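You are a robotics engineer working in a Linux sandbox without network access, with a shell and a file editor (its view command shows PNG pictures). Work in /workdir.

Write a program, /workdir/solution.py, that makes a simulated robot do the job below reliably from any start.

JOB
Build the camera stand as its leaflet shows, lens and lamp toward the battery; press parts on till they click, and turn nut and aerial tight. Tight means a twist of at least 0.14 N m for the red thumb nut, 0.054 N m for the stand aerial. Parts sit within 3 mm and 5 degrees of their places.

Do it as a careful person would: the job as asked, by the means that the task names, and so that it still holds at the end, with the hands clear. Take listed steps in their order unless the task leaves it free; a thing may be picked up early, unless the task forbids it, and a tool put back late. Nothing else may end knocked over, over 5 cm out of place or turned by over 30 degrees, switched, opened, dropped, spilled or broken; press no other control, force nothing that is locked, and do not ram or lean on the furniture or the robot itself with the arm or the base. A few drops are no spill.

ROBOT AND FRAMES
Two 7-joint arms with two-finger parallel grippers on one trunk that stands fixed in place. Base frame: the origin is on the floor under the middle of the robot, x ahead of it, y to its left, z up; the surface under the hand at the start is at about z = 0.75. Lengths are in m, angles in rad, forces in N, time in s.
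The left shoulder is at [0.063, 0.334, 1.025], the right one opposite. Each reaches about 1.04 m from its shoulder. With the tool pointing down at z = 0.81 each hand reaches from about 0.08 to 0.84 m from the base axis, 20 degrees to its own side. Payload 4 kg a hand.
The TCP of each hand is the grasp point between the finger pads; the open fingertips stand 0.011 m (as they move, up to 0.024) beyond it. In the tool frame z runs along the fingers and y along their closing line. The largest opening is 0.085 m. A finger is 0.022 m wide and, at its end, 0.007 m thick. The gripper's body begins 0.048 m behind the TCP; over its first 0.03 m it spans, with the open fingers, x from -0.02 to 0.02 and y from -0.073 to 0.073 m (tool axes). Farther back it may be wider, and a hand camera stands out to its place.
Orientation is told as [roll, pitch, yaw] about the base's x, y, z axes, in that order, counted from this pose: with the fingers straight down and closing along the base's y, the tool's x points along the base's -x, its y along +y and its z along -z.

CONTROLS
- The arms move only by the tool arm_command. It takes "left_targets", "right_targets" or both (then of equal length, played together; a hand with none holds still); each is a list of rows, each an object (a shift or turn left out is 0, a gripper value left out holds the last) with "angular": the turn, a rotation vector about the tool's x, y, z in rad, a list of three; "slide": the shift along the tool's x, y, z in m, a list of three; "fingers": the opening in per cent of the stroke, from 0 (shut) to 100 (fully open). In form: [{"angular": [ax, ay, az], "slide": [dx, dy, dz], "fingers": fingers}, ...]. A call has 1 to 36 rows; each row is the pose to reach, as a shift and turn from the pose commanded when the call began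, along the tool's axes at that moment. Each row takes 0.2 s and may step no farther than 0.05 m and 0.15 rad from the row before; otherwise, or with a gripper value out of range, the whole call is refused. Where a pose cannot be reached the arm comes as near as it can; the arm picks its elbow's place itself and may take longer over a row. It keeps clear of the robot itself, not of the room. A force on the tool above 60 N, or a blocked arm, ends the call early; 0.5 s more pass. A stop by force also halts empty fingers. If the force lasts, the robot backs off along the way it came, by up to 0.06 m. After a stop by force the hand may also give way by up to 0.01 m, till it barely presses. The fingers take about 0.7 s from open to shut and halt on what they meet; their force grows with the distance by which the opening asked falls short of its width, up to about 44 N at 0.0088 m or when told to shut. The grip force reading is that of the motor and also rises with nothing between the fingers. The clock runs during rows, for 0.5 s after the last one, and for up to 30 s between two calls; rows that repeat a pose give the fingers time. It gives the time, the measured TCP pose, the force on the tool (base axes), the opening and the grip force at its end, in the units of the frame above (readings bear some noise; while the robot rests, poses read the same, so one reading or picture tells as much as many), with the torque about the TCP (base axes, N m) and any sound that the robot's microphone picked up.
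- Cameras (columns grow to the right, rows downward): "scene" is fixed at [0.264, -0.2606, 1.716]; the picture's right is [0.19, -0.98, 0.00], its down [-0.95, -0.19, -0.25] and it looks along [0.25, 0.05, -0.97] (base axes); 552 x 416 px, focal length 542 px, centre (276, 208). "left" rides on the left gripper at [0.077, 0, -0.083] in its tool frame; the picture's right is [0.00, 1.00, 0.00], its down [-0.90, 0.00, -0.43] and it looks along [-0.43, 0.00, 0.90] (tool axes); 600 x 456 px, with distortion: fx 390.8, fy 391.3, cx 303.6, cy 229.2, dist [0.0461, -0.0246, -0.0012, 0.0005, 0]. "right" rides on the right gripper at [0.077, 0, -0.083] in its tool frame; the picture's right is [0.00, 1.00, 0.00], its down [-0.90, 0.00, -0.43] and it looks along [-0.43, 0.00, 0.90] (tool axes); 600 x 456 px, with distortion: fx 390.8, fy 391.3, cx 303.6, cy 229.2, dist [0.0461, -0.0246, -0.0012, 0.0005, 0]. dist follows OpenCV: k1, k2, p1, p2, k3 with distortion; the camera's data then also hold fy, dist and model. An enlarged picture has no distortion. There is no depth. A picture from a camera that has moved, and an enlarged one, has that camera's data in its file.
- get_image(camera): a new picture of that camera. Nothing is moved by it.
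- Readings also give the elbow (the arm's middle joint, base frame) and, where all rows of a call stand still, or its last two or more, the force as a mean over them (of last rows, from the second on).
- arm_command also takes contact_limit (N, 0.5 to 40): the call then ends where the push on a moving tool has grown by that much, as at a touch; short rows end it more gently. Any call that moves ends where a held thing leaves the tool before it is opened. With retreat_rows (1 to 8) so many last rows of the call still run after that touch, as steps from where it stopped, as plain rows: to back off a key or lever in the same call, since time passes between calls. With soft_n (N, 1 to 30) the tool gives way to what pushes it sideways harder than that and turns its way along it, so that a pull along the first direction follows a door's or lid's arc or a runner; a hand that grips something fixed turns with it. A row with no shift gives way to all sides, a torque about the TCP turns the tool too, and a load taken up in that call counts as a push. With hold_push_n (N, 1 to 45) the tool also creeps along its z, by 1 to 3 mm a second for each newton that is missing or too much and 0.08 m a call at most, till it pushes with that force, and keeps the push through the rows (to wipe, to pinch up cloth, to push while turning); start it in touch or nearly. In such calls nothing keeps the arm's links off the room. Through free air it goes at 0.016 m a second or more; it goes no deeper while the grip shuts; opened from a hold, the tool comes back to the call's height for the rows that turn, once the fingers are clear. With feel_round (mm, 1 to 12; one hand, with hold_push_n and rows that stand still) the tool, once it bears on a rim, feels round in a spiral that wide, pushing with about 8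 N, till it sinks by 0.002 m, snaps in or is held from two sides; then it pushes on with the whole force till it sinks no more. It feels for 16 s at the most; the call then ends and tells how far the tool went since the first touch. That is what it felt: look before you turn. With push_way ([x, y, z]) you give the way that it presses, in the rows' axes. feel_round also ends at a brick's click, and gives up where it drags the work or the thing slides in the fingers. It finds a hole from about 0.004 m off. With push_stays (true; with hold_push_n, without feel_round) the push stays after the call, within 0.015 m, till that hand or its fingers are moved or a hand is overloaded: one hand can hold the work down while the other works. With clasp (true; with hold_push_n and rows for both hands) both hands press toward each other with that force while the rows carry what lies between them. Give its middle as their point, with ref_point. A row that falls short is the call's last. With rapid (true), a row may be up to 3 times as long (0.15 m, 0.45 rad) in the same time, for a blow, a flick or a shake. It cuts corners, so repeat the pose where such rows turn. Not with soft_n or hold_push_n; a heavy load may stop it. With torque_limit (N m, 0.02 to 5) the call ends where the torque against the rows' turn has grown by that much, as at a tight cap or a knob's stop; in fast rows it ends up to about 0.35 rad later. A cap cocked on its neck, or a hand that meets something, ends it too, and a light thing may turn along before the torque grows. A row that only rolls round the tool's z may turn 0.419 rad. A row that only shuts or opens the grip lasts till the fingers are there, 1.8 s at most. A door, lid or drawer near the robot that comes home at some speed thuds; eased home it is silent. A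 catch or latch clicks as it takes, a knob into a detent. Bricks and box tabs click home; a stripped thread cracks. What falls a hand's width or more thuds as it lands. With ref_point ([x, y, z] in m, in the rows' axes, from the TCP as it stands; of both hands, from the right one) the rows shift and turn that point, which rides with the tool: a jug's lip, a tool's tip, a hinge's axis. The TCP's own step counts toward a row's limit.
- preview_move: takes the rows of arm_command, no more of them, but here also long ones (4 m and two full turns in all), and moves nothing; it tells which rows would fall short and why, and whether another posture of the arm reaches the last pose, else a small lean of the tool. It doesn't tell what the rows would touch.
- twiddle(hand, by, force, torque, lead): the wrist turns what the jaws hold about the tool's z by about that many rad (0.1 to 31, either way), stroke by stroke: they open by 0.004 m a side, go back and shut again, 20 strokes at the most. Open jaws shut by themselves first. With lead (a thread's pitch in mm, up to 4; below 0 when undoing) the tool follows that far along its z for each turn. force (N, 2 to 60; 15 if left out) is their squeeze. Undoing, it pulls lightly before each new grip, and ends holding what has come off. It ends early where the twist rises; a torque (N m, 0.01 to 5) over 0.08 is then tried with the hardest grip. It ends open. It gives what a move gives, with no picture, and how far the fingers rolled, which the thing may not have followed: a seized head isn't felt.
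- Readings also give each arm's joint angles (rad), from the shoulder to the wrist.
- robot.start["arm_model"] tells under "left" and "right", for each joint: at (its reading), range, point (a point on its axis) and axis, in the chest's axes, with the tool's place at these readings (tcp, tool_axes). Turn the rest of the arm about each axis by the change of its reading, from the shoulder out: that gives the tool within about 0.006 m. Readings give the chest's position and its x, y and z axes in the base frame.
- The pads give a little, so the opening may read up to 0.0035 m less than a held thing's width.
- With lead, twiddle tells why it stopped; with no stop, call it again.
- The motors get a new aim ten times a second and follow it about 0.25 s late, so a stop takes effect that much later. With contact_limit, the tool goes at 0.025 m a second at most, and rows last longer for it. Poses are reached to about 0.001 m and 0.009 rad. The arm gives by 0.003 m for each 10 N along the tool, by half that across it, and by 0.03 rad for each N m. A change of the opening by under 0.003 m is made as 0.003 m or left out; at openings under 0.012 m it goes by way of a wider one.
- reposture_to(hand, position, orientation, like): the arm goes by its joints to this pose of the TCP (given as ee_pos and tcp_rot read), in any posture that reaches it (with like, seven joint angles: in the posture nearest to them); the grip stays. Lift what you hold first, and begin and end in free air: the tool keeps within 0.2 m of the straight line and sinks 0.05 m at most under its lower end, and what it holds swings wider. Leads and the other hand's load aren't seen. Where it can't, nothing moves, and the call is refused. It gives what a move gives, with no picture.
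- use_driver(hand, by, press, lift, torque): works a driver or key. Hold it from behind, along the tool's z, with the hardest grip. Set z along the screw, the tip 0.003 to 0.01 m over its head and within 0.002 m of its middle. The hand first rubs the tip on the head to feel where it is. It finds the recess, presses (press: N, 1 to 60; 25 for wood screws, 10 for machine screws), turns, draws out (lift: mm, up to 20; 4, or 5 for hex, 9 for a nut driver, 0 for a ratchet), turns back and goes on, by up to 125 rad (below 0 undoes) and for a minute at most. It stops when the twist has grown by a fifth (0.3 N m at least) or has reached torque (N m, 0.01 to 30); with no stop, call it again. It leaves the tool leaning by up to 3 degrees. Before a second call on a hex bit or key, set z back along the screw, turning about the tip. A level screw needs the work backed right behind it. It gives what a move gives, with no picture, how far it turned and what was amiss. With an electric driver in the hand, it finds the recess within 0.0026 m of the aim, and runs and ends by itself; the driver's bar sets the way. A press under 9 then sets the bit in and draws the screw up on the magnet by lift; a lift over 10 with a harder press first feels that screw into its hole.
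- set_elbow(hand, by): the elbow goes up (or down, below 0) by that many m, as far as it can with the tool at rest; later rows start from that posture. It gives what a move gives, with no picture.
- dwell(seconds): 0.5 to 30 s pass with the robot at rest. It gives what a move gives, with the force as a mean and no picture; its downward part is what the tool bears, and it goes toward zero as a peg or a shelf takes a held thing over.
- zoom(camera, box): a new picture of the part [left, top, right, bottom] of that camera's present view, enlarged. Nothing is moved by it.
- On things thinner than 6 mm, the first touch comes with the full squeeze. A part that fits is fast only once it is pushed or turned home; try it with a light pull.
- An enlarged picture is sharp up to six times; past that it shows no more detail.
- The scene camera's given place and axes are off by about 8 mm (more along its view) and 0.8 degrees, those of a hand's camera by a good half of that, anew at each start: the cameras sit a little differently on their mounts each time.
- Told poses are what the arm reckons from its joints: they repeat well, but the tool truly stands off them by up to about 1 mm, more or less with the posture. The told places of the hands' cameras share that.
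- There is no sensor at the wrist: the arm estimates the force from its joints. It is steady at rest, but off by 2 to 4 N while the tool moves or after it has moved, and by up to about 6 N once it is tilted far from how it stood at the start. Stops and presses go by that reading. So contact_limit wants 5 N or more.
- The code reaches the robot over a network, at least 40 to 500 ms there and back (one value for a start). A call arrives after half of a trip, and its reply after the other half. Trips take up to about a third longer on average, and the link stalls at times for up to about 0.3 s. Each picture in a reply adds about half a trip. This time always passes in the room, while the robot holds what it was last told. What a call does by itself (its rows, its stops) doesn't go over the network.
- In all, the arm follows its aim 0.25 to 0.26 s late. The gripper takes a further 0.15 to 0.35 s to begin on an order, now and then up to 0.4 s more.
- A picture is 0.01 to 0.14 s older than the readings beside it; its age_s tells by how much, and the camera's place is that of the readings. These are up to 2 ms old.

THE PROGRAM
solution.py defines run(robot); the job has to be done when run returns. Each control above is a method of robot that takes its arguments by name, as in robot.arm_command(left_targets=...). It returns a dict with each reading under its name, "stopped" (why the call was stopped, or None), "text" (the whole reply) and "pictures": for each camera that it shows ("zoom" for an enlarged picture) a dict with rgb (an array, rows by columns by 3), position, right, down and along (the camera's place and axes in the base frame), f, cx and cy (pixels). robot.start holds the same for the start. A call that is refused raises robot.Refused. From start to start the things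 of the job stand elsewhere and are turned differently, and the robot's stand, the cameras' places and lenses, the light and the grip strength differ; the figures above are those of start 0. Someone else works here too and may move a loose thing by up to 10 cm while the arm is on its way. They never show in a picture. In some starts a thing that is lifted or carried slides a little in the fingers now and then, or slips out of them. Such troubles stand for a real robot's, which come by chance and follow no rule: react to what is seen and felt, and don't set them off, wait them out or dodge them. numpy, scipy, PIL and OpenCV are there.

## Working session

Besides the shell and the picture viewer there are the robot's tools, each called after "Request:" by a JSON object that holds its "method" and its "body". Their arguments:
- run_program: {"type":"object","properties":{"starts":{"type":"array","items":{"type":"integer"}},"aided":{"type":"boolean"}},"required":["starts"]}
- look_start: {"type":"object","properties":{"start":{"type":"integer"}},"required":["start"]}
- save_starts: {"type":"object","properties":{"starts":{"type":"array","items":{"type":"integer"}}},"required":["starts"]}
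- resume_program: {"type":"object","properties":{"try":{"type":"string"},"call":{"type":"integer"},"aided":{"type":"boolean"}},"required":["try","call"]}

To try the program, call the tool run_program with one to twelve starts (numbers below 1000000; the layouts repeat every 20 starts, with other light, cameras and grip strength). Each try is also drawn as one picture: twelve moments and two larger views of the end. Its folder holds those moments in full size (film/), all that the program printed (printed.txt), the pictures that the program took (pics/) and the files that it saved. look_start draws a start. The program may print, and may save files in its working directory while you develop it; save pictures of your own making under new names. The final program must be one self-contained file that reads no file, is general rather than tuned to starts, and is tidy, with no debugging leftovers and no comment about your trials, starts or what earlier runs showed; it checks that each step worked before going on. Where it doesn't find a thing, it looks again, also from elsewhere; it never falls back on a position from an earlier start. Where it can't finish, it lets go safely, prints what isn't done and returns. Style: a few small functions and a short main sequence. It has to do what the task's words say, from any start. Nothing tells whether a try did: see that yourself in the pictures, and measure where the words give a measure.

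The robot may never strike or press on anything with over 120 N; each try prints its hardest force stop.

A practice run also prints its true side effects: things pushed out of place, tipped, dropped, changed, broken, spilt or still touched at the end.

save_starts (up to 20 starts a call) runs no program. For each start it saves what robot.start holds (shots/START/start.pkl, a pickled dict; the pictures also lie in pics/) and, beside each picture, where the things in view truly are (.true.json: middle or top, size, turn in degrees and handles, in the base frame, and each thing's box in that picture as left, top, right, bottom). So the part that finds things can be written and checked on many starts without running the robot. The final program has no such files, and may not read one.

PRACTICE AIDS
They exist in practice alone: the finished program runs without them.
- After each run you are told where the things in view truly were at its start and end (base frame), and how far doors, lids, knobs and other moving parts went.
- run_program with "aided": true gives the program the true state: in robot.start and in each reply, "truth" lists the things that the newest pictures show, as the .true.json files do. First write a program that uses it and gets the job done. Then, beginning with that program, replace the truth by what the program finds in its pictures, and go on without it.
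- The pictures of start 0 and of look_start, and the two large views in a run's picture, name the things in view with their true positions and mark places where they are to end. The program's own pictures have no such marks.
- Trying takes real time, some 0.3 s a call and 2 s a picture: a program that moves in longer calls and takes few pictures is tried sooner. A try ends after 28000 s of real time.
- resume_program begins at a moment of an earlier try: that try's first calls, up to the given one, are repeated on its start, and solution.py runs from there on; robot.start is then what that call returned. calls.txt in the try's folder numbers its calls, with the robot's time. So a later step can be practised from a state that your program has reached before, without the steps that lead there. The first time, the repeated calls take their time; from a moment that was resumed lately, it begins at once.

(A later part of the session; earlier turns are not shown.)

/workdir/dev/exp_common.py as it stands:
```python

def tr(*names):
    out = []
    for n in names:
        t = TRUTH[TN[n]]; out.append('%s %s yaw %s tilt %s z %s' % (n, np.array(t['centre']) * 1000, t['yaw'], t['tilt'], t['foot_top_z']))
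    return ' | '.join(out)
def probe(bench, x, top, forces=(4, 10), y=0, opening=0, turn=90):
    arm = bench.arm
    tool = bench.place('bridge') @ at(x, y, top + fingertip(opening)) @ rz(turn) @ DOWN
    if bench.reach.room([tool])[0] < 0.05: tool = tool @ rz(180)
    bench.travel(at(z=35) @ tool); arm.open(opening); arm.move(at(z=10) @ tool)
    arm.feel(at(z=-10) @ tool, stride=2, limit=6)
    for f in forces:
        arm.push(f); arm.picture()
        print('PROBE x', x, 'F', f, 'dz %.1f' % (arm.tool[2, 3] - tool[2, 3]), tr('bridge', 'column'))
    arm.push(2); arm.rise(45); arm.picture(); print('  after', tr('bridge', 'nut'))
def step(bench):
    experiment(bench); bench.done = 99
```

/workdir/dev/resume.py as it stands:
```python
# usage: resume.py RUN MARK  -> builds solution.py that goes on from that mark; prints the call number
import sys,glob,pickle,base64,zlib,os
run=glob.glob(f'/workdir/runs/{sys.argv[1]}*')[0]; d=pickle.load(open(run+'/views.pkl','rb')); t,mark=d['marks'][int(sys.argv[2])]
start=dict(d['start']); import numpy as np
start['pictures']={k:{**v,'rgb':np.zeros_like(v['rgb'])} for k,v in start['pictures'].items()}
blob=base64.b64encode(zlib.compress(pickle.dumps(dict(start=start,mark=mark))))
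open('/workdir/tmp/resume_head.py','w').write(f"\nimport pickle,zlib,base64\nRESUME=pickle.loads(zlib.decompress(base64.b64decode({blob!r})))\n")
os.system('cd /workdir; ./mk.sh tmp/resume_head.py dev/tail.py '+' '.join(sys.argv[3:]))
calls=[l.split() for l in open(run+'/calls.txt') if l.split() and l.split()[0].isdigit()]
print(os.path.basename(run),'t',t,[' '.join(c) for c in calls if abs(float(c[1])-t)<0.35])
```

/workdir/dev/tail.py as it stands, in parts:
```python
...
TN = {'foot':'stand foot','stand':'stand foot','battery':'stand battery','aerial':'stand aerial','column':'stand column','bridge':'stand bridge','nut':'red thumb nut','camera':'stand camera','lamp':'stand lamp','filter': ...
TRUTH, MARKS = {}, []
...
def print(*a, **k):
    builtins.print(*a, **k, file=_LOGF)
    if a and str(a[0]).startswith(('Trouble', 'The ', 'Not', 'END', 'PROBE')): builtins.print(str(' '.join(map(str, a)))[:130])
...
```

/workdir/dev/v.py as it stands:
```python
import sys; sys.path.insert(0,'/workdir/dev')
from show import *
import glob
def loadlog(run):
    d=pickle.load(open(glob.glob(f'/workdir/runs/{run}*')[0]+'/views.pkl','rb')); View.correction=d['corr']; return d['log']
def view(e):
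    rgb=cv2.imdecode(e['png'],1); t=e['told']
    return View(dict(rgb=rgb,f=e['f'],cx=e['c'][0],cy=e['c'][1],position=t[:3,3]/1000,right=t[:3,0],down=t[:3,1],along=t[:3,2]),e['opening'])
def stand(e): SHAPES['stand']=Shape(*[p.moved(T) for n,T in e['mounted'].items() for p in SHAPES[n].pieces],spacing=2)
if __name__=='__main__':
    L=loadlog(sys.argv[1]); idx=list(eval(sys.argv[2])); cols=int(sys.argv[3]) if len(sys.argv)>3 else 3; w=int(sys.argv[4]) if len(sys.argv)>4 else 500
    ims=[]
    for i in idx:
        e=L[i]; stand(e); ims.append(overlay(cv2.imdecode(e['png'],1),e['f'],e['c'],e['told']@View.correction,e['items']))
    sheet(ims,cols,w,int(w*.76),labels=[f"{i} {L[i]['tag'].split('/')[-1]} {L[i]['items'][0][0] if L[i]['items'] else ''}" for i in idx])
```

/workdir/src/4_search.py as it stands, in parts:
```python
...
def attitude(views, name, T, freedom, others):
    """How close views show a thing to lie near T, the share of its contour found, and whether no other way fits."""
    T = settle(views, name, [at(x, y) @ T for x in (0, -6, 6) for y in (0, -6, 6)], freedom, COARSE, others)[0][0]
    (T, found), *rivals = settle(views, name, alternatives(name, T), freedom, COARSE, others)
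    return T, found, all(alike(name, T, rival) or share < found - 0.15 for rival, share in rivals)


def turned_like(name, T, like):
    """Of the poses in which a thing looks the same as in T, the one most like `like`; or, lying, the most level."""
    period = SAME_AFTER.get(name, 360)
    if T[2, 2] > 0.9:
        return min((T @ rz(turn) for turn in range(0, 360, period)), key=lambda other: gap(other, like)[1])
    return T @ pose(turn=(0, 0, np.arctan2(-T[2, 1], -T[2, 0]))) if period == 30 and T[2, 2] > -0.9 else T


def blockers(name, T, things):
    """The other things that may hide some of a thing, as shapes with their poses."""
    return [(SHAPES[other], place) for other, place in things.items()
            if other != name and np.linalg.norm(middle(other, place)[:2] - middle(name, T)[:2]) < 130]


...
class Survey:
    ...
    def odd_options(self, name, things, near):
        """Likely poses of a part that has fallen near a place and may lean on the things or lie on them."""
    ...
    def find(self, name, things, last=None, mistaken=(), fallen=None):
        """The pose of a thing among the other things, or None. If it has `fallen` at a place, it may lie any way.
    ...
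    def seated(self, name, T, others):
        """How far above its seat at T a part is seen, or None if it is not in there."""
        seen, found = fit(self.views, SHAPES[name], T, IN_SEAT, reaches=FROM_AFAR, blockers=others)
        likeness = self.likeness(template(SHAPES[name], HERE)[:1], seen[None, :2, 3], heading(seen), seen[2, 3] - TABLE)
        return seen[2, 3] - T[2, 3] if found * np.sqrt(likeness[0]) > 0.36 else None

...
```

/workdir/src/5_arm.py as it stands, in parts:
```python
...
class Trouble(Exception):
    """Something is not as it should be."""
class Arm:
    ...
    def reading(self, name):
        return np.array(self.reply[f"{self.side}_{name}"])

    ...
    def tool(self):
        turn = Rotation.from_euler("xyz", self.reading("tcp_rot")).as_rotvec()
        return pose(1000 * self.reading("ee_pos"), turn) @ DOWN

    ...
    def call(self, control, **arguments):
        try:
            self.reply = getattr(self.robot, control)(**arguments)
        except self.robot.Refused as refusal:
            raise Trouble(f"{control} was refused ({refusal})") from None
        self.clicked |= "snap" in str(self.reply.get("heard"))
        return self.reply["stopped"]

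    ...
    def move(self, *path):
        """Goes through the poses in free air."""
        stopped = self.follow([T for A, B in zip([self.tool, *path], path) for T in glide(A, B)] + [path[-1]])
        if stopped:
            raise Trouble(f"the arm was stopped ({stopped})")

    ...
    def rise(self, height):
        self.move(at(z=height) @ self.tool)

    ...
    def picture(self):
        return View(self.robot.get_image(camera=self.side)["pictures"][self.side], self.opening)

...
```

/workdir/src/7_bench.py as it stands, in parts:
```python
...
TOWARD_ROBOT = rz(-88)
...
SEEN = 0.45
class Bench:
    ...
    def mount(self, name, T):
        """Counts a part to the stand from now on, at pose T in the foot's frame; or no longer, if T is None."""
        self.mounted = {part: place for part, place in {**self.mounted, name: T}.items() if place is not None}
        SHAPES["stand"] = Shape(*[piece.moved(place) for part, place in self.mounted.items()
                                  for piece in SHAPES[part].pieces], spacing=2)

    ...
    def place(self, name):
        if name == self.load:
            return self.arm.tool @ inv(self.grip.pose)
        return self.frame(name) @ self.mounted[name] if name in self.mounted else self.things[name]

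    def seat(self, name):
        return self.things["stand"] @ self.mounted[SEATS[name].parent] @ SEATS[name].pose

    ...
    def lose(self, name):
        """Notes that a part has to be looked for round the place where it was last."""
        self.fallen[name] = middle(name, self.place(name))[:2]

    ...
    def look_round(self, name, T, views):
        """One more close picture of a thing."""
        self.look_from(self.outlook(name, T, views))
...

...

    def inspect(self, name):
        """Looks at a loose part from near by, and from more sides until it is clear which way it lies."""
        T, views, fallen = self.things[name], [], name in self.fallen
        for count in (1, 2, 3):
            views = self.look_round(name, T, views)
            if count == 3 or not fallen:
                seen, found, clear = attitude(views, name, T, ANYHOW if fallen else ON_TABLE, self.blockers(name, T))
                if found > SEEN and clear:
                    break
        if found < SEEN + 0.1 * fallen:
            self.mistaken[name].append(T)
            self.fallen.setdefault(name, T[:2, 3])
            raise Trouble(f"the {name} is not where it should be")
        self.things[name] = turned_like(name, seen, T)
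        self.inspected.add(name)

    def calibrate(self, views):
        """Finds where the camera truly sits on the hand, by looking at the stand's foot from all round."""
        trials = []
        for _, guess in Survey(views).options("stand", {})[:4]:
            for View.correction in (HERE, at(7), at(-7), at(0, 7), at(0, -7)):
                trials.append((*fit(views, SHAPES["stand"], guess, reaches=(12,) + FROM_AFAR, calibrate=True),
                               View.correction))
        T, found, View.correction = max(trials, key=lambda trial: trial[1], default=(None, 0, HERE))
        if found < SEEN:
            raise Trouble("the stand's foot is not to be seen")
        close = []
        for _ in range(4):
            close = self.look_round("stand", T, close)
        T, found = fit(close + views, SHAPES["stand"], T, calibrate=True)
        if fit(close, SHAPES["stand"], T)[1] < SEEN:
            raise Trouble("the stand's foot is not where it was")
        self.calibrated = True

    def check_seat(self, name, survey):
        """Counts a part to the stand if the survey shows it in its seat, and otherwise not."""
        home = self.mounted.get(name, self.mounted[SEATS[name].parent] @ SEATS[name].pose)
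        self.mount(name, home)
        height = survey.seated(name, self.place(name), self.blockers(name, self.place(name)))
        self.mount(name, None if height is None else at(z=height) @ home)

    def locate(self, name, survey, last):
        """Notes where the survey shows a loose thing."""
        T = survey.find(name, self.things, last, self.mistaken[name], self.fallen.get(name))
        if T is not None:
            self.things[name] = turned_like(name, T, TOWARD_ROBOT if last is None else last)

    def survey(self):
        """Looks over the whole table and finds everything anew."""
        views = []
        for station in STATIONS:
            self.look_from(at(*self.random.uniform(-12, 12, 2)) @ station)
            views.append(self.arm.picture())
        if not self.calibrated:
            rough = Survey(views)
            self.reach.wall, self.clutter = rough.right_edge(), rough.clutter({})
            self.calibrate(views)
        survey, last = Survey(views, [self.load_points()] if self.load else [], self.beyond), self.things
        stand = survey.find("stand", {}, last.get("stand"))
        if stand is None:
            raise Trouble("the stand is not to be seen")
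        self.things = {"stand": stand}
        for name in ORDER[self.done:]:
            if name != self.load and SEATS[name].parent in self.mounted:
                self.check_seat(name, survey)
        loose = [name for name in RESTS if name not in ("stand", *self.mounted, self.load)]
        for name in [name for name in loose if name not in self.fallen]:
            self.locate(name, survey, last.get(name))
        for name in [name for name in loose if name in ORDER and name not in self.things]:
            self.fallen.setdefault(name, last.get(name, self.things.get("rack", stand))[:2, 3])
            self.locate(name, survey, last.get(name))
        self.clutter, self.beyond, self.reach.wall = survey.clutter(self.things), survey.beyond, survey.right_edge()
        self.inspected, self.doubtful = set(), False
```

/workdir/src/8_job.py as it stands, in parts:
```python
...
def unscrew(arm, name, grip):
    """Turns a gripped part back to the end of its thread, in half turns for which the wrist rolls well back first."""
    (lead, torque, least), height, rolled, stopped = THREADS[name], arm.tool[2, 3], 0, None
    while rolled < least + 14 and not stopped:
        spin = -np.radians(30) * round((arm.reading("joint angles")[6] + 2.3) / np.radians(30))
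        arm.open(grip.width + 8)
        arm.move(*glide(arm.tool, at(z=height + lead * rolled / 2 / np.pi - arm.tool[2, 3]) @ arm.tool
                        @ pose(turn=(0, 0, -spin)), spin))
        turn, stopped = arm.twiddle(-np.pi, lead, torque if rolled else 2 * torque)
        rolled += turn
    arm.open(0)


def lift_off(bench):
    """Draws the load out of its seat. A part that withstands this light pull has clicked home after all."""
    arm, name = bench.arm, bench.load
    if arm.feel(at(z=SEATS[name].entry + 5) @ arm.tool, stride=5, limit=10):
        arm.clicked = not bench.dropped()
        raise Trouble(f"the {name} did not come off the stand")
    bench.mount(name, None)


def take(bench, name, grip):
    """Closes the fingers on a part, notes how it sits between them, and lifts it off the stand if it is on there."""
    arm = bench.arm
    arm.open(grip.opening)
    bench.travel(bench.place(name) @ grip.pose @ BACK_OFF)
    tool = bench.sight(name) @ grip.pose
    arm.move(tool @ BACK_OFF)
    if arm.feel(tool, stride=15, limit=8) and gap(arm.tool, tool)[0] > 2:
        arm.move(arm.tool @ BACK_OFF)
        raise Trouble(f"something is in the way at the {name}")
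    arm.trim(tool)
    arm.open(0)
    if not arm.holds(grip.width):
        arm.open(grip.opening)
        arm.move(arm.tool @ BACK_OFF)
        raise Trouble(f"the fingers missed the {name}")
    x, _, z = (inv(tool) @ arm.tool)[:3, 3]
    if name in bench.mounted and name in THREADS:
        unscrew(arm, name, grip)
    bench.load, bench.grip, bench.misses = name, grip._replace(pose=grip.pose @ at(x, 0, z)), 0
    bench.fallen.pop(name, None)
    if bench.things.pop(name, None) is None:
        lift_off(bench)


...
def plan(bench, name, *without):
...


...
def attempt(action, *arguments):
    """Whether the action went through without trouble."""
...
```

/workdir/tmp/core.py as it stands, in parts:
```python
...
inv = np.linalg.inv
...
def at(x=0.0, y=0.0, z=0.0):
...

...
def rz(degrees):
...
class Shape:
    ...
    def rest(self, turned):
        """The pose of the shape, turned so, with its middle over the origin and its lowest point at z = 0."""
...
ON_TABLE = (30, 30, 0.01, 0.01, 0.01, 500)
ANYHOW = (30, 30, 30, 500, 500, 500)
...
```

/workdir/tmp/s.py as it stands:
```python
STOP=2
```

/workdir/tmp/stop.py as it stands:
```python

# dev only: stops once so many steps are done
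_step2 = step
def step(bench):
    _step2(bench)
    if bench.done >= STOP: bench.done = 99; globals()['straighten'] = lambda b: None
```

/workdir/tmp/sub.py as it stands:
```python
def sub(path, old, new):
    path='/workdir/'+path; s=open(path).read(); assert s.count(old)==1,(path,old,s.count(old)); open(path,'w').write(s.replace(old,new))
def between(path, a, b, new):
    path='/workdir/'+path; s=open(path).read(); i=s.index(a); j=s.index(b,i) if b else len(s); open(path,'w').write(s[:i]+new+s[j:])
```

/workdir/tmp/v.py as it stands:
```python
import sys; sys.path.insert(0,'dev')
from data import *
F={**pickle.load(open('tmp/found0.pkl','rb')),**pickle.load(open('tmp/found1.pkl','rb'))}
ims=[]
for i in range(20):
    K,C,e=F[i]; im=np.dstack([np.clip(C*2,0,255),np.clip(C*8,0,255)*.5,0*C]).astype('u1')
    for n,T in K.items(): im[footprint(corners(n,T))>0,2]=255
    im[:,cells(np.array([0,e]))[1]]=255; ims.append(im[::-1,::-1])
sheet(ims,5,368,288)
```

```bash
cd /workdir && python3 dev/v.py 052_start38 "[4,5,10,13]" 2 600; cat src/4_search.py
```

```text
# ---------------------------------------------------------------- finding things

CELL, CORNER, MAP = 2.5, np.array([100.0, -850.0]), (360, 460)
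PLACES = CORNER + CELL * np.moveaxis(np.indices(MAP), 0, -1)
WORKPLACE = (np.abs(PLACES - [500, -310]) < [320, 440]).all(-1)

# The least and the most brightness, red over green and green over blue (logarithms), against the table top.
COLOURS = {
    "wood": ((-1.1, -0.08, -0.22), (0.6, 0.08, 0.22)),
    "dark": ((-4.0, -0.27, -0.65), (-0.1, -0.03, -0.2)),
    "light": ((-0.6, -0.27, -0.65), (2.0, -0.05, -0.27)),
    "white": ((0.0, -0.27, -0.65), (2.0, -0.05, -0.3)),
    "blue": ((-4.0, -2.0, -2.0), (2.0, -0.21, -0.58)),
    "red": ((-4.0, 0.5, -1.0), (2.0, 3.0, 1.0)),
    "orange": ((-1.3, 0.12, -0.1), (2.0, 0.45, 2.0)),
}
# How each thing can lie, the likeliest way first, and after what turn (degrees) an upright thing looks the same.
SIDES = [rx(90), HERE, rx(-90), ry(90), ry(-90), rx(180)]
RESTS = {
    "stand": [HERE], "rack": [HERE], "bridge": [HERE, rx(180), rx(138.4), rx(90), ry(90)],
    "battery": [rx(90), HERE, ry(90), rx(180)], "camera": SIDES, "lamp": SIDES, "nut": [HERE, rx(180), ry(90)],
    "column": [HERE, ry(90)], "microphone": [ry(82), rx(180)], "filter": [HERE, rx(90)], "aerial": [HERE, ry(90)],
}
SAME_AFTER = {"rack": 180, "bridge": 180, "filter": 180, "battery": 180, "column": 90, "nut": 30, "aerial": 30,
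              "microphone": 30}
IN_RACK = {"filter": 4.0, "aerial": 4.0}
# A part that has fallen may lean on something.
TILTS = [rz(way) @ ry(tilt) @ rz(-way) for tilt, step in ((0, 360), (14, 60), (28, 36), (42, 30))
         for way in range(0, 360, step)]


def cells(points):
    """The map's row and column under each point."""
    index = np.clip(np.round((points[..., :2] - CORNER) / CELL).astype(int), 0, np.array(MAP) - 1)
    return index[..., 0], index[..., 1]


def disc(radius):
    return cv2.getStructuringElement(cv2.MORPH_ELLIPSE, (2 * round(radius / CELL) + 1,) * 2)


def grown(area, radius):
    return cv2.dilate(np.uint8(area), disc(radius)) > 0


def footprint(points):
    """A map that is true inside the points' outline."""
    outline = cv2.convexHull(np.stack(cells(points)[::-1], -1).astype(np.int32))
    return cv2.fillConvexPoly(np.zeros(MAP, np.uint8), outline, 1) > 0


def corners(name, T):
    return apply(T, SHAPES[name].corners)


def middle(name, T):
    """The middle of the upright box round a thing."""
    points = corners(name, T)
    return (points.min(0) + points.max(0)) / 2


def rests(name):
    return [SHAPES[name].rest(turned) for turned in RESTS[name]]


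def alternatives(name, T):
    """All the ways in which a thing may lie where it seems to lie, square to the pose T."""
    spot, found = max((T @ inv(rest) for rest in rests(name)), key=lambda spot: spot[2, 2]), [T]
    for rest, yaw in itertools.product(rests(name), (0, 90, 180, 270)):
        if not any(alike(name, spot @ rz(yaw) @ rest, other) for other in found):
            found.append(spot @ rz(yaw) @ rest)
    return found


def alike(name, A, B):
    """Whether a thing looks the same in both attitudes."""
    between, period = inv(A) @ B, SAME_AFTER.get(name, 360)
    return between[2, 2] > 0.9 and abs((np.degrees(heading(between)) + period / 2) % period - period / 2) < 20


def sunk(points, others):
    """How deep each point lies within the other shapes, each given with its pose."""
    return np.max([np.zeros(len(points))] + [(solid.offsets - apply(inv(place), points) @ solid.normals.T).min(1)
                                             for shape, place in others for solid in shape.solids], axis=0)


def plausibility(name, T, others):
    """0 if a thing would lie within the table or another thing, a little under 1 if it reaches into one, else 1."""
    points = apply(T, SHAPES[name].samples[::4, :3])
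    if points[:, 2].min() < TABLE - 3 or np.mean(sunk((points + middle(name, T)) / 2, others) > 0) > 0.5:
        return 0
    return 1 if sunk(points, others).max() < 4 or (name in IN_RACK and T[2, 2] > 0.99) else 0.85


def settle(views, name, guesses, freedom, reaches, others):
    """The fits of a resting thing from several guesses, the likeliest first."""
    fits = [fit(views, SHAPES[name], T, freedom, reaches=reaches, blockers=others) for T in guesses]
    return sorted([(T, found * plausibility(name, T, others)) for T, found in fits], key=lambda result: -result[1])


def attitude(views, name, T, freedom, others):
    """How close views show a thing to lie near T, the share of its contour found, and whether no other way fits."""
    T = settle(views, name, [at(x, y) @ T for x in (0, -6, 6) for y in (0, -6, 6)], freedom, COARSE, others)[0][0]
    (T, found), *rivals = settle(views, name, alternatives(name, T), freedom, COARSE, others)
    return T, found, all(alike(name, T, rival) or share < found - 0.15 for rival, share in rivals)


def turned_like(name, T, like):
    """Of the poses in which a thing looks the same as in T, the one most like `like`; or, lying, the most level."""
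    period = SAME_AFTER.get(name, 360)
    if T[2, 2] > 0.9:
        return min((T @ rz(turn) for turn in range(0, 360, period)), key=lambda other: gap(other, like)[1])
    return T @ pose(turn=(0, 0, np.arctan2(-T[2, 1], -T[2, 0]))) if period == 30 and T[2, 2] > -0.9 else T


def blockers(name, T, things):
    """The other things that may hide some of a thing, as shapes with their poses."""
    return [(SHAPES[other], place) for other, place in things.items()
            if other != name and np.linalg.norm(middle(other, place)[:2] - middle(name, T)[:2]) < 130]


def template(shape, T, count=110):
    """Points with the colours that they should show: on the upper side of a shape, round it, and on its edges."""
    span = np.abs(apply(T, shape.corners)[:, :2]).max() + 8
    places = np.stack(np.meshgrid(*[np.arange(-span, span)] * 2), -1)
    heights, colours = [grid.reshape(places.shape[:2]) for grid in shape.from_above(T, places.reshape(-1, 2))]
    depth = ndimage.distance_transform_edt(heights > 0)
    inner = (depth > min(2.5, 0.6 * depth.max())) & np.isin(colours, list(COLOURS))
    outer = np.abs(ndimage.distance_transform_edt(heights <= 0) - 5) < 1
    nearest = tuple(ndimage.distance_transform_edt(~inner, return_distances=False, return_indices=True))
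    points, colours = np.dstack([places, heights[nearest] - 1.5]), colours[nearest]
    edges = apply(T, shape.contour(apply(inv(T), np.array([[0, 0, 2000]]))[0])[0])
    groups = [zip(points[inner], colours[inner]), [(p, f"no {c}") for p, c in zip(points[outer], colours[outer])],
              [(point, "edge") for point in edges]]
    return [random.Random(0).sample(group, min(count, len(group))) for group in map(list, groups)]


class Survey:
    """Pictures of the table from several sides, laid over each other in level planes.

    `covered` is where no table top shows, `beyond` the wide part of that: the leaflet and what lies off the table.
    """

    def __init__(self, views, load=(), beyond=True):
        self.views, self.planes = views, {}
        self.seen, tones = [view.unhidden(load) for view in views], []
        for view, seen in zip(views, self.seen):
            red, green, blue = cv2.split(np.log(cv2.GaussianBlur(view.rgb.astype(np.float32), (0, 0), 0.7) + 6))
            tones.append(cv2.merge([green, red - green, green - blue]) * seen[..., None])
        centre = (np.abs(PLACES - [460, -300]) < [220, 280]).all(-1)
        laid = np.vstack([self.lay(view, tone, 0)[centre] for view, tone in zip(views, tones)])
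        table = np.median(laid[laid[:, 0] > 0], axis=0)
        self.masks = {name: [cv2.inRange(tone - table, *limits) & seen for tone, seen in zip(tones, self.seen)]
                      for name, limits in COLOURS.items()}
        patches = ndimage.label(ndimage.binary_opening(self.share("wood", 0) > 0.3, iterations=2))[0]
        self.covered = patches != np.bincount(patches[patches > 0], minlength=2).argmax()
        wide = cv2.morphologyEx(self.covered.astype(np.uint8), cv2.MORPH_OPEN, disc(75))
        self.beyond = ndimage.binary_dilation(wide, np.ones((3, 3)), 10, self.covered) & beyond
        self.top = WORKPLACE & ~ndimage.binary_dilation(self.beyond, iterations=2)

    @staticmethod
    def lay(view, image, height):
        """The image as it falls on the map at that height above the table."""
        lens = np.array([[view.f, 0, view.centre[0]], [0, view.f, view.centre[1]], [0, 0, 1]])
        grid = np.array([[0, CELL, CORNER[0]], [CELL, 0, CORNER[1]], [0, 0, TABLE + height], [0, 0, 1]])
        return cv2.warpPerspective(image, lens @ inv(view.camera)[:3] @ grid, MAP[::-1],
                                   flags=cv2.INTER_NEAREST | cv2.WARP_INVERSE_MAP)

    def share(self, colour, height):
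        """A map of the share of the pictures that show the colour at that height."""
        height = 3 * round(height / 3)
        if (colour, height) not in self.planes and colour.startswith("no "):
            self.planes[colour, height] = (1 - self.share(colour[3:], height) + self.share("wood", height)) / 2
        if (colour, height) not in self.planes:
            shown, seen = [sum(self.lay(view, image, height) for view, image in zip(self.views, images))
                           for images in (self.masks[colour], self.seen)]
            self.planes[colour, height] = (shown / np.maximum(seen, 2)).astype(np.float32)
        return self.planes[colour, height]

    def likeness(self, groups, places, yaws, level):
        """How well (0 to 1) the pictures suit a template at each of the places, turned by its yaw, at that level."""
        cos, sin, likeness = np.cos(yaws), np.sin(yaws), 1
        for group in groups:
            lacking = [1 - self.share(colour, level + z)[cells(places + np.c_[cos * x - sin * y, sin * x + cos * y])]
                       for (x, y, z), colour in group]
            likeness = likeness * (1 - np.sqrt(np.mean(np.square(lacking), axis=0)))
        return likeness

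    def candidates(self, name, rest, groups, level, free, count):
        """The likeliest poses of a thing that rests so, somewhere on the free cells, each after its likeness."""
        central, found = sorted(groups[0], key=lambda item: np.linalg.norm(item[0][:2]))[:5], []
        plausible = np.mean([cv2.dilate(self.share(colour, level + z), disc(np.hypot(x, y) // 5 * 5))
                             for (x, y, z), colour in central], axis=0) > 0.2
        period = SAME_AFTER.get(name, 360) if abs(rest[2, 2]) > 0.99 else 360
        turns, spots = np.radians(np.arange(0, period, 10)), PLACES[free & plausible]
        places, yaws = np.repeat(spots, len(turns), axis=0), np.tile(turns, len(spots))
        best = np.argsort(-self.likeness([group[:10] for group in groups], places, yaws, level))[:330 * count]
        places, yaws = np.repeat(places[best], 3, axis=0), (yaws[best, None] + np.radians([-3.3, 0, 3.3])).ravel()
        scores = self.likeness(groups, places, yaws, level)
        while len(found) < count and scores.max(initial=0) > 0.04:
            best = scores.argmax()
            found.append((scores[best], pose((*places[best], TABLE + level), (0, 0, yaws[best])) @ rest))
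            alike = np.abs((np.degrees(yaws - yaws[best]) + period / 2) % period - period / 2) < max(period / 5, 16)
            scores[alike & (np.linalg.norm(places - places[best], axis=1) < 30)] = 0
        return found

    def options(self, name, things):
        """Likely poses of a thing that rests on the table or in the rack, each after its likeness."""
        taken = {other: footprint(corners(other, T)) for other, T in things.items()}
        ways = [(rest, 0, self.top & ~np.any([*taken.values()], axis=0)) for rest in rests(name)]
        if name in IN_RACK and "rack" in things:
            ways.insert(0, (ways[0][0], IN_RACK[name], taken["rack"]))
        found = [(likeness * (0.75 if rank else 1), T) for rank, (rest, level, free) in enumerate(ways) for likeness, T
                 in self.candidates(name, rest, template(SHAPES[name], rest)[:2], level, free, 3 if rank else 12)]
        most, T = max(found, key=lambda option: option[0], default=(0, HERE))
        found += [(most, at(*shift) @ T) for shift in np.r_[ring(12, 6), ring(32, 6)]]
        return [option for option in found if option[0] > max(0.11, 0.6 * most)]

    def odd_options(self, name, things, near):
        """Likely poses of a part that has fallen near a place and may lean on the things or lie on them."""
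        self.masks["edge"] = [view.strange_edges([(SHAPES[other], T) for other, T in things.items()]) & seen
                              for view, seen in zip(self.views, self.seen)]
        for height in range(0, 240, 3):
            self.planes.pop(("edge", height), None)
            self.share("edge", height)[grown(self.beyond, 25)] *= 0.4
        levels, found = collections.defaultdict(bool), []
        for points in [apply(T, solid.corners) for other, T in things.items() for solid in SHAPES[other].solids]:
            levels[0] |= grown(footprint(points), 0.8 * np.ptp(SHAPES[name].corners, axis=0).max())
            levels[10 * round((points[:, 2].max() - TABLE) / 10)] |= grown(footprint(points), 8)
        area = self.top & (np.linalg.norm(PLACES - near, axis=-1) < 220)
        for rest in [SHAPES[name].rest(tilt @ turned) for turned in RESTS[name] for tilt in TILTS]:
            groups = template(SHAPES[name], rest, 60)[::2]
            for level, free in levels.items():
                found += self.candidates(name, rest, groups, level, free & area, 2)
        return sorted(found, key=lambda option: -option[0])[:60]

    def find(self, name, things, last=None, mistaken=(), fallen=None):
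        """The pose of a thing among the other things, or None. If it has `fallen` at a place, it may lie any way.

        Its `last` pose is tried with the rest, and the `mistaken` poses count for less.
        """
        plain = self.options(name, things) + ([] if last is None else [(0.35, last)])
        odd = [] if fallen is None else self.odd_options(name, things, fallen)
        best, best_merit = None, 0.22
        for number, (likeness, T) in enumerate(plain + odd):
            freedom = ON_TABLE if number < len(plain) else ANYHOW
            T, found = settle(self.views, name, [T], freedom, FROM_AFAR, blockers(name, T, things))[0]
            merit = found * np.sqrt(likeness) * 0.7 ** sum(max(gap(T, other)) < 15 for other in mistaken)
            if fallen is not None:
                merit /= 1 + np.square((T[:2, 3] - fallen) / 450).sum()
            best, best_merit = (T, merit) if merit > best_merit else (best, best_merit)
        return best

    def seated(self, name, T, others):
        """How far above its seat at T a part is seen, or None if it is not in there."""
        seen, found = fit(self.views, SHAPES[name], T, IN_SEAT, reaches=FROM_AFAR, blockers=others)
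        likeness = self.likeness(template(SHAPES[name], HERE)[:1], seen[None, :2, 3], heading(seen), seen[2, 3] - TABLE)
        return seen[2, 3] - T[2, 3] if found * np.sqrt(likeness[0]) > 0.36 else None

    def right_edge(self):
        """The y of the table's right edge, behind which a wall stands."""
        rows = (PLACES[:, 0, 0] > 300) & (PLACES[:, 0, 0] < 650)
        return CORNER[1] + CELL * np.percentile(self.covered[rows].argmin(1), 30)

    def clutter(self, things):
        """A map of how high everything else stands. What is wide counts as a leaflet that leans back."""
        standing = self.covered.astype(np.uint8)
        for name, T in things.items():
            standing[grown(footprint(corners(name, T)), 25 if name == "stand" else 10)] = 0
        standing = cv2.morphologyEx(standing, cv2.MORPH_OPEN, disc(5)) > 0
        heights = np.zeros(MAP, np.float32)
        for height in range(12, 130, 9):
            heights[standing] = height
            standing &= self.share("wood", height) < 0.1
        slope = np.minimum(12 + 1.55 * CELL * ndimage.distance_transform_edt(self.beyond), 280)
        return np.where(self.beyond, slope, heights).astype(np.float32)
```

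View /workdir/tmp/a.png

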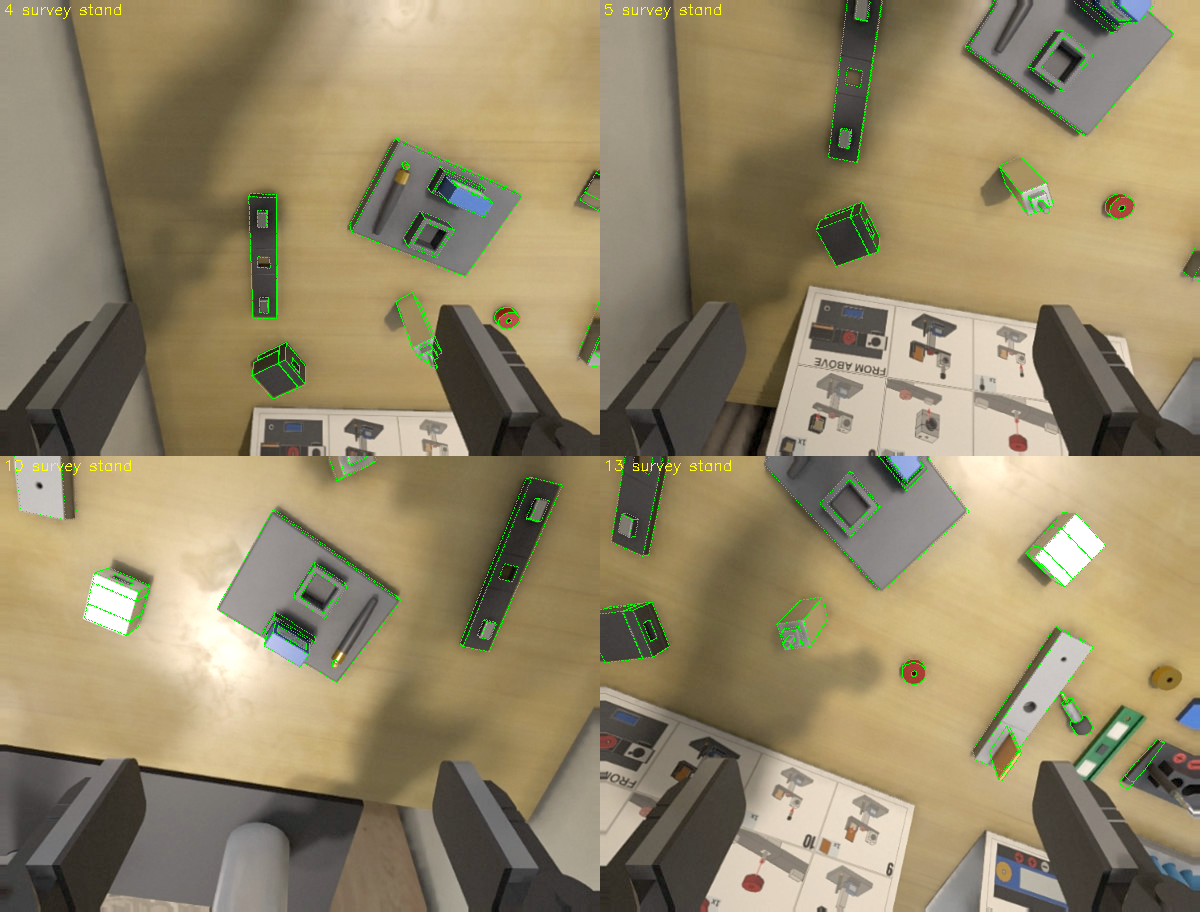

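```bash
cd /workdir/tmp && cat > ed.py <<'E'
from sub import *
sub('src/4_search.py','def odd_options(self, name, things, near):','def odd_options(self, name, things, near, radius):')
sub('src/4_search.py','axis=-1) < 220)','axis=-1) < radius)')
sub('src/4_search.py','''        Its `last` pose is tried with the rest, and the `mistaken` poses count for less.
        """
''','''        Its `last` pose is tried with the rest. The `mistaken` poses count for less, and each widens the search.
        """
        radius = 220 * (1 + len(mistaken) // 2)
''')
sub('src/4_search.py','self.odd_options(name, things, fallen)','self.odd_options(name, things, fallen, radius)')
sub('src/4_search.py','- fallen) / 450)','- fallen) / (2 * radius))')
between('src/7_bench.py','    def inspect(','    def calibrate','''    def inspect(self, name):
        """Looks at a loose part from near by, and from more sides until it is clear which way it lies."""
        T, views, fallen = self.things[name], [], name in self.fallen
        try:
            for count in (1, 2, 3):
                views = self.look_round(name, T, views)
                if count == 3 or not fallen:
                    seen, found, sure = attitude(views, name, T, ANYHOW if fallen else ON_TABLE, self.blockers(name, T))
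                    if found > SEEN and sure:
                        break
            if found < SEEN + 0.1 * fallen:
                raise Trouble(f"the {name} is not where it should be")
        except Trouble:
            self.mistaken[name].append(T)
            self.fallen.setdefault(name, T[:2, 3])
            raise
        self.things[name] = turned_like(name, seen, T)
        self.inspected.add(name)

''')
between('src/7_bench.py','    def check_seat(','    def survey','''    def check_seat(self, name, survey):
        """Counts a part to the stand if the survey shows it in its seat, and otherwise not."""
        was_there, home = name in self.mounted, self.mounted.get(name, inv(self.things["stand"]) @ self.seat(name))
        self.mount(name, home)
        height = survey.seated(name, self.place(name), self.blockers(name, self.place(name)))
        if was_there and height is None:
            self.lose(name)
        self.mount(name, None if height is None else at(z=height) @ home)

    def locate(self, name, survey, last):
        """Notes where the survey shows a loose thing."""
        T = survey.find(name, self.things, last, self.mistaken[name], self.fallen.get(name))
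        if T is not None:
            self.things[name] = turned_like(name, T, TOWARD_ROBOT if last is None else last)
        elif name in self.fallen:
            self.mistaken[name].append(at(*self.fallen[name]))

''')
sub('src/8_job.py','''    bench.fallen.pop(name, None)
''','''    bench.fallen.pop(name, None)
    bench.mistaken.pop(name, None)
''')
E
python3 ed.py; cd ..; cat > tmp/e4.py <<'E'
def unscrew(arm, name, grip):
    def st(tag):
        arm.call('dwell', seconds=0.5); F = arm.reading('ft_force'); M = arm.reading('torque'); arm.picture()
        print('PROBE', tag, 'z%.1f' % arm.tool[2, 3], F, 'M%.3f' % M[2], *['%s y%s t%s z%s' % (n[0], TRUTH[TN[n]]['yaw'], TRUTH[TN[n]]['tilt'], TRUTH[TN[n]]['foot_top_z']) for n in ('aerial', 'foot')])
    st('grip')
    T = arm.tool
    for k in range(8):
        arm.move(arm.tool @ rz(-25)); st('roll')
    for k in range(7):
        arm.rise(1.2); st('rise')
    raise Trouble('end')
def experiment(bench):
    m = plan(bench, 'aerial'); attempt(take, bench, 'aerial', m.grip)
def straighten(bench): pass
def withdraw(bench): pass
E
python3 dev/resume.py 048_start38 9 dev/exp_common.py tmp/e4.py
```

```text
048_start38 t 499.0 ['176 499.0 s arm_command', '177 499.1 s get_image']
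```

Request:
{"method": "resume_program", "body": {"try": "048_start38", "call": 176, "aided": true}}

```text
start 38: the program ran to its end; ended at 555 s after 54 calls; force stops 0; side effects: cam aerial is still touched; picture: runs/053_start38/film.png
truly, at the start (base frame, m): stand foot middle [0.431, -0.33, 0.77], turned -112.0 degrees; stand bridge middle [0.497, -0.519, 0.759], turned -1.0 degrees; lamp filter middle [0.615, -0.075, 0.781], turned 0.0 degrees; stand battery middle [0.625, -0.412, 0.758], turned 77.0 degrees; stand aerial middle [0.555, -0.075, 0.791], turned -90.0 degrees; stand column middle [0.561, -0.337, 0.805], turned -56.0 degrees; red thumb nut middle [0.576, -0.212, 0.757], turned 19.0 degrees; stand camera middle [0.397, -0.142, 0.768], turned -104.0 degrees; stand lamp middle [0.662, -0.502, 0.766], turned 32.0 degrees; plug-in microphone middle [0.543, -0.018, 0.758], turned -69.0 degrees; thumb nut middle [0.46, 0.05, 0.757], turned -90.0 degrees; pack cover middle [0.48, 0.2, 0.754], turned -90.0 degrees; contact board middle [0.605, 0.05, 0.754], turned 0.0 degrees; pack base middle [0.565, 0.2, 0.8], turned -90.0 degrees; camera stand leaflet middle [0.847, -0.334, 0.883], turned -91.0 degrees
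truly, at the end (base frame, m): stand foot middle [0.431, -0.33, 0.77], turned -112.0 degrees; stand bridge middle [0.497, -0.519, 0.759], turned -1.0 degrees; lamp filter middle [0.615, -0.075, 0.781], turned 0.0 degrees; stand battery middle [0.397, -0.317, 0.794], turned -112.0 degrees; stand aerial middle [0.376, -0.371, 0.819], turned -62.0 degrees; stand column middle [0.561, -0.337, 0.805], turned -56.0 degrees; red thumb nut middle [0.576, -0.212, 0.757], turned 19.0 degrees; stand camera middle [0.397, -0.142, 0.768], turned -104.0 degrees; stand lamp middle [0.662, -0.502, 0.766], turned 32.0 degrees; plug-in microphone middle [0.543, -0.018, 0.759], turned -69.0 degrees; cell spacer middle [0.605, 0.35, 0.755], turned 0.0 degrees; pack cover middle [0.48, 0.2, 0.754], turned -90.0 degrees; thumb nut middle [0.46, 0.05, 0.757], turned -90.0 degrees; pack base middle [0.565, 0.2, 0.8], turned -90.0 degrees
PROBE grip z823.5 [-1.7  0.6  0.4] M-0.040 a y-67.0 t0 z[0.773, 0.848] f y-112.0 t0 z[0.75, 0.79]
PROBE roll z823.5 [ 0.  -0.5  0.1] M-0.200 a y-62.0 t0 z[0.773, 0.848] f y-112.0 t0 z[0.75, 0.79]
PROBE roll z823.3 [-3.2 -0.5  0. ] M-0.300 a y-62.0 t0 z[0.773, 0.848] f y-112.0 t0 z[0.75, 0.79]
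PROBE roll z823.5 [-3.  -1.3  0.1] M-0.190 a y-62.0 t0 z[0.773, 0.848] f y-112.0 t0 z[0.75, 0.79]
PROBE roll z823.5 [-2.5 -1.6  0.4] M-0.350 a y-62.0 t0 z[0.773, 0.848] f y-112.0 t0 z[0.75, 0.79]
PROBE roll z823.3 [-0.6 -2.6 -0.4] M-0.270 a y-62.0 t0 z[0.773, 0.848] f y-112.0 t0 z[0.75, 0.79]
PROBE roll z823.4 [ 3.4  1.3 -0.2] M-0.270 a y-62.0 t0 z[0.773, 0.848] f y-112.0 t0 z[0.75, 0.79]
PROBE roll z823.2 [-0.5  0.2 -0.9] M-0.190 a y-62.0 t0 z[0.773, 0.848] f y-112.0 t0 z[0.75, 0.79]
PROBE roll z823.2 [-3.4 -0.4  0.9] M-0.320 a y-62.0 t0 z[0.773, 0.848] f y-112.0 t0 z[0.75, 0.79]
PROBE rise z823.2 [-3.4 -1.6 -2.2] M-0.230 a y-62.0 t0 z[0.773, 0.848] f y-112.0 t0 z[0.75, 0.79]
PROBE rise z825.5 [-0.9 -1.3  0. ] M-0.260 a y-62.0 t0 z[0.775, 0.85] f y-112.0 t0 z[0.75, 0.79]
PROBE rise z827.6 [-0.3 -0.5 -0.6] M-0.200 a y-62.0 t0 z[0.777, 0.852] f y-112.0 t0 z[0.75, 0.79]
PROBE rise z828.5 [-0.1 -0.1 -1.5] M-0.140 a y-62.0 t0 z[0.778, 0.853] f y-112.0 t0 z[0.75, 0.79]
PROBE rise z829.3 [-0.3  0.3 -2.2] M-0.270 a y-62.0 t0 z[0.779, 0.854] f y-112.0 t0 z[0.75, 0.79]
PROBE rise z830.3 [-0.4  0.3 -1.3] M-0.180 a y-62.0 t0 z[0.78, 0.855] f y-112.0 t0 z[0.75, 0.79]
PROBE rise z831.4 [-0.1  1.  -0.5] M-0.210 a y-62.0 t0 z[0.781, 0.856] f y-112.0 t0 z[0.75, 0.79]
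Trouble: end.
The camera stand is built.
END t 554.2 elbow 216 calls 36 pics 2 real 83
```

```bash
cd /workdir/tmp && cat > ed.py <<'E'
from sub import *
sub('src/8_job.py','lead, torque if rolled else 2 * torque)','lead, 0.11 if rolled else 2 * torque)')
sub('src/8_job.py','@ arm.tool, stride=5, limit=10):','@ arm.tool, stride=1, limit=12):')
E
python3 ed.py; cd ..; python3 dev/resume.py 048_start38 9 tmp/s.py tmp/stop.py; grep -n "mark\|^==\|not click" runs/047_start12/log.txt | grep -B3 -A8 "not click" | cut -c1-120
```

```text
048_start38 t 499.0 ['176 499.0 s arm_command', '177 499.1 s get_image']
90:-- mark 14 t693.5 real 980
91:== camera t693 MOUNT price 1.8 grip 42/60 *0 slant 0 0 [378.2 -77.  750. ] -> [ 499.8 -222.1  865. ]
97:-- mark 15 t720.4 real 1014
109:The camera does not click on this shoe, so the bridge has to be turned round.
110:-- mark 16 t752.5 real 1079
111:== camera t752 move price 0.8 grip 42/60 *0 slant 0 0 [ 501.1 -222.2  865. ] -> [ 563.  -361.8  750. ]
116:-- mark 17 t784.4 real 1126
117:== nut t784 move price 1.5 grip 26/44 *0 slant 0 0 [ 473.5 -272.7  865. ] -> [ 480. -460.  750.]
127:-- mark 18 t1039.6 real 1505
128:== bridge t1039 MOUNT price 3.0 grip 30/48 *0 slant 0 0 [ 472.9 -273.9  855. ] -> [ 473.  -273.7  855. ]
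135:-- mark 19 t1073.2 real 1552
138:-- mark 20 t1080.4 real 1561
```

Request:
{"method": "resume_program", "body": {"try": "048_start38", "call": 176, "aided": true}}

```text
start 38: the program ran to its end; ended at 691 s after 35 calls; force stops 0; side effects: none; picture: runs/054_start38/film.png
truly, at the start (base frame, m): stand foot middle [0.431, -0.33, 0.77], turned -112.0 degrees; stand bridge middle [0.497, -0.519, 0.759], turned -1.0 degrees; lamp filter middle [0.615, -0.075, 0.781], turned 0.0 degrees; stand battery middle [0.625, -0.412, 0.758], turned 77.0 degrees; stand aerial middle [0.555, -0.075, 0.791], turned -90.0 degrees; stand column middle [0.561, -0.337, 0.805], turned -56.0 degrees; red thumb nut middle [0.576, -0.212, 0.757], turned 19.0 degrees; stand camera middle [0.397, -0.142, 0.768], turned -104.0 degrees; stand lamp middle [0.662, -0.502, 0.766], turned 32.0 degrees; plug-in microphone middle [0.543, -0.018, 0.758], turned -69.0 degrees; thumb nut middle [0.46, 0.05, 0.757], turned -90.0 degrees; pack cover middle [0.48, 0.2, 0.754], turned -90.0 degrees; contact board middle [0.605, 0.05, 0.754], turned 0.0 degrees; pack base middle [0.565, 0.2, 0.8], turned -90.0 degrees; camera stand leaflet middle [0.847, -0.334, 0.883], turned -91.0 degrees
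truly, at the end (base frame, m): stand foot middle [0.43, -0.33, 0.77], turned -113.0 degrees; stand bridge middle [0.497, -0.519, 0.759], turned -1.0 degrees; lamp filter middle [0.615, -0.075, 0.781], turned 0.0 degrees; stand battery middle [0.396, -0.316, 0.794], turned -112.0 degrees; stand aerial middle [0.374, -0.37, 0.808], turned -70.0 degrees; stand column middle [0.561, -0.337, 0.805], turned -56.0 degrees; red thumb nut middle [0.576, -0.212, 0.757], turned 19.0 degrees; stand camera middle [0.397, -0.142, 0.768], turned -104.0 degrees; stand lamp middle [0.662, -0.502, 0.766], turned 32.0 degrees; plug-in microphone middle [0.543, -0.018, 0.759], turned -69.0 degrees; cell spacer middle [0.605, 0.35, 0.755], turned 0.0 degrees; pack cover middle [0.48, 0.2, 0.754], turned -90.0 degrees; pack base middle [0.565, 0.2, 0.8], turned -90.0 degrees
The camera stand is built.
END t 690.9 elbow 261 calls 29 pics 6 real 283
```

```bash
cd /workdir && cat runs/054_start38/log.txt | grep -v TRUE | cut -c1-170; echo "STOP=6" > tmp/s.py; python3 dev/resume.py 047_start12 16 tmp/s.py tmp/stop.py
```

```text
-- mark 0 t499.0 real 0
== aerial t499 MOUNT price 2.2 grip 13/31 *0 slant 0 0 [ 374.5 -369.7  773.1] -> [ 374.1 -370.   770. ]
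   see#0 take/sight foot [ 0.4  0.7 -0. ] [ 0. -0.  0.] 0.64 true-err [-1.4 -0.2 -0. ] 
   see#1 take/sight aerial [ 0.2 -0.3  0. ] [-0.   0.  -1.8] 0.95 true-err [-1.4  0.6 -0.6] 
   t531 take/unscrew/twiddle {'torque': 0.22} [ 374.3 -371.6  823.5] F [-0.1  1.2 -0.2] w 18.8 -3.142  
   t549 take/unscrew/twiddle {'torque': 0.11} [ 374.4 -372.2  824.6] F [-0.6  0.3 -1. ] w 18.8 -0.035 the twist at the wrist rose to the torque asked for 
   see#2 insert foot [ 0.2 -0.6 -0. ] [-0.   0.   0.6] 0.63 true-err [-2.  -0.2 -0. ] 
   see#3 insert/check_grip/check_grip aerial [-2.  -0.  -1.9] [-0.   0.8 -0. ] 0.97 true-err [-0.8 -0.3 -0.4] apart 0.9
   t559 insert/feel  [-1.3 -0.3 10.3] F [-0.3  0.2  1.3] w 12.3  row 4: touch commanded pose now lies on the row's line, a 
   t570 insert/push {'hold_push_n': 10, 'feel_round': 3} [ 0.7 -1.5  4.3] F [1.5 1.  1.3] w 12.3  row 8: it sank and bears again, or is held from two sides 
-- mark 1 t570.8 real 110
   t632 fasten/screw/twiddle {'torque': 0.11} [-1.  -0.5  5.1] F [-0.1  0.8 -0.7] w 18.8 14.835  
   t669 fasten/screw/twiddle {'torque': 0.11} [-0.3 -1.5  4.7] F [1.  0.9 0.8] w 18.8 3.648 the twist at the wrist rose to the torque asked for 
   t680 fasten/screw/twiddle {'torque': 0.11} [-0.3 -1.3  4.7] F [-0.1  0.2  0. ] w 18.8 0.035 the twist at the wrist rose to the torque asked for 
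   see#4 fasten/sight foot [-0.2 -0.6 -0. ] [-0.   0.  -1.5] 0.83 true-err [-1.6  0.3 -0. ] 
   see#5 fasten/sight aerial [-0.1  0.2 -0. ] [ 0.  0. -3.] 0.95 true-err [-1.   0.7 -0.7] 
The camera stand is built.
END t 690.9 elbow 261 calls 29 pics 6 real 283
   foot [0. 0. 0.] -0.0   battery [0. 0. 0.] -0.0   aerial [-0.1  0.2 -0. ] -0.0
047_start12 t 752.5 ['221 752.5 s arm_command']
```

Request:
{"method": "resume_program", "body": {"try": "047_start12", "call": 221, "aided": true}}

```text
start 12: the program ran to its end; ended at 1414 s after 164 calls; force stops 0; side effects: none; picture: runs/055_start12/film.png
truly, at the start (base frame, m): stand foot middle [0.455, -0.263, 0.77], turned -119.0 degrees; stand bridge middle [0.479, -0.56, 0.759], turned 12.0 degrees; lamp filter middle [0.615, -0.075, 0.781], turned 0.0 degrees; stand battery middle [0.504, -0.471, 0.758], turned 123.0 degrees; stand aerial middle [0.555, -0.075, 0.791], turned -90.0 degrees; stand column middle [0.61, -0.388, 0.805], turned -79.0 degrees; red thumb nut middle [0.37, -0.104, 0.757], turned 103.0 degrees; stand camera middle [0.402, 0.004, 0.768], turned 6.0 degrees; stand lamp middle [0.593, -0.159, 0.766], turned 53.0 degrees; plug-in microphone middle [0.632, -0.31, 0.758], turned -165.0 degrees; thumb nut middle [0.46, 0.05, 0.757], turned -90.0 degrees; contact board middle [0.605, 0.05, 0.754], turned 0.0 degrees; battery cell middle [0.69, 0.119, 0.786], turned -90.0 degrees; battery cell middle [0.69, 0.152, 0.786], turned -90.0 degrees; pack base middle [0.565, 0.2, 0.8], turned -90.0 degrees; battery cell middle [0.69, 0.184, 0.786], turned -90.0 degrees
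truly, at the end (base frame, m): stand foot middle [0.455, -0.263, 0.77], turned -120.0 degrees; stand bridge middle [0.472, -0.273, 0.865], turned -119.0 degrees; lamp filter middle [0.615, -0.075, 0.781], turned 0.0 degrees; stand battery middle [0.424, -0.245, 0.794], turned -121.0 degrees; stand aerial middle [0.394, -0.295, 0.808], turned -39.0 degrees; stand column middle [0.472, -0.273, 0.825], turned -120.0 degrees; red thumb nut middle [0.472, -0.273, 0.872], turned 164.0 degrees; stand camera middle [0.497, -0.22, 0.888], turned -119.0 degrees; stand lamp middle [0.593, -0.159, 0.766], turned 53.0 degrees; plug-in microphone middle [0.632, -0.31, 0.758], turned -165.0 degrees; cell spacer middle [0.605, 0.35, 0.755], turned 0.0 degrees; pack cover middle [0.48, 0.2, 0.754], turned -90.0 degrees; pack base middle [0.565, 0.2, 0.8], turned -90.0 degrees
The camera stand is built.
END t 1414.2 elbow 339 calls 139 pics 25 real 1219
```

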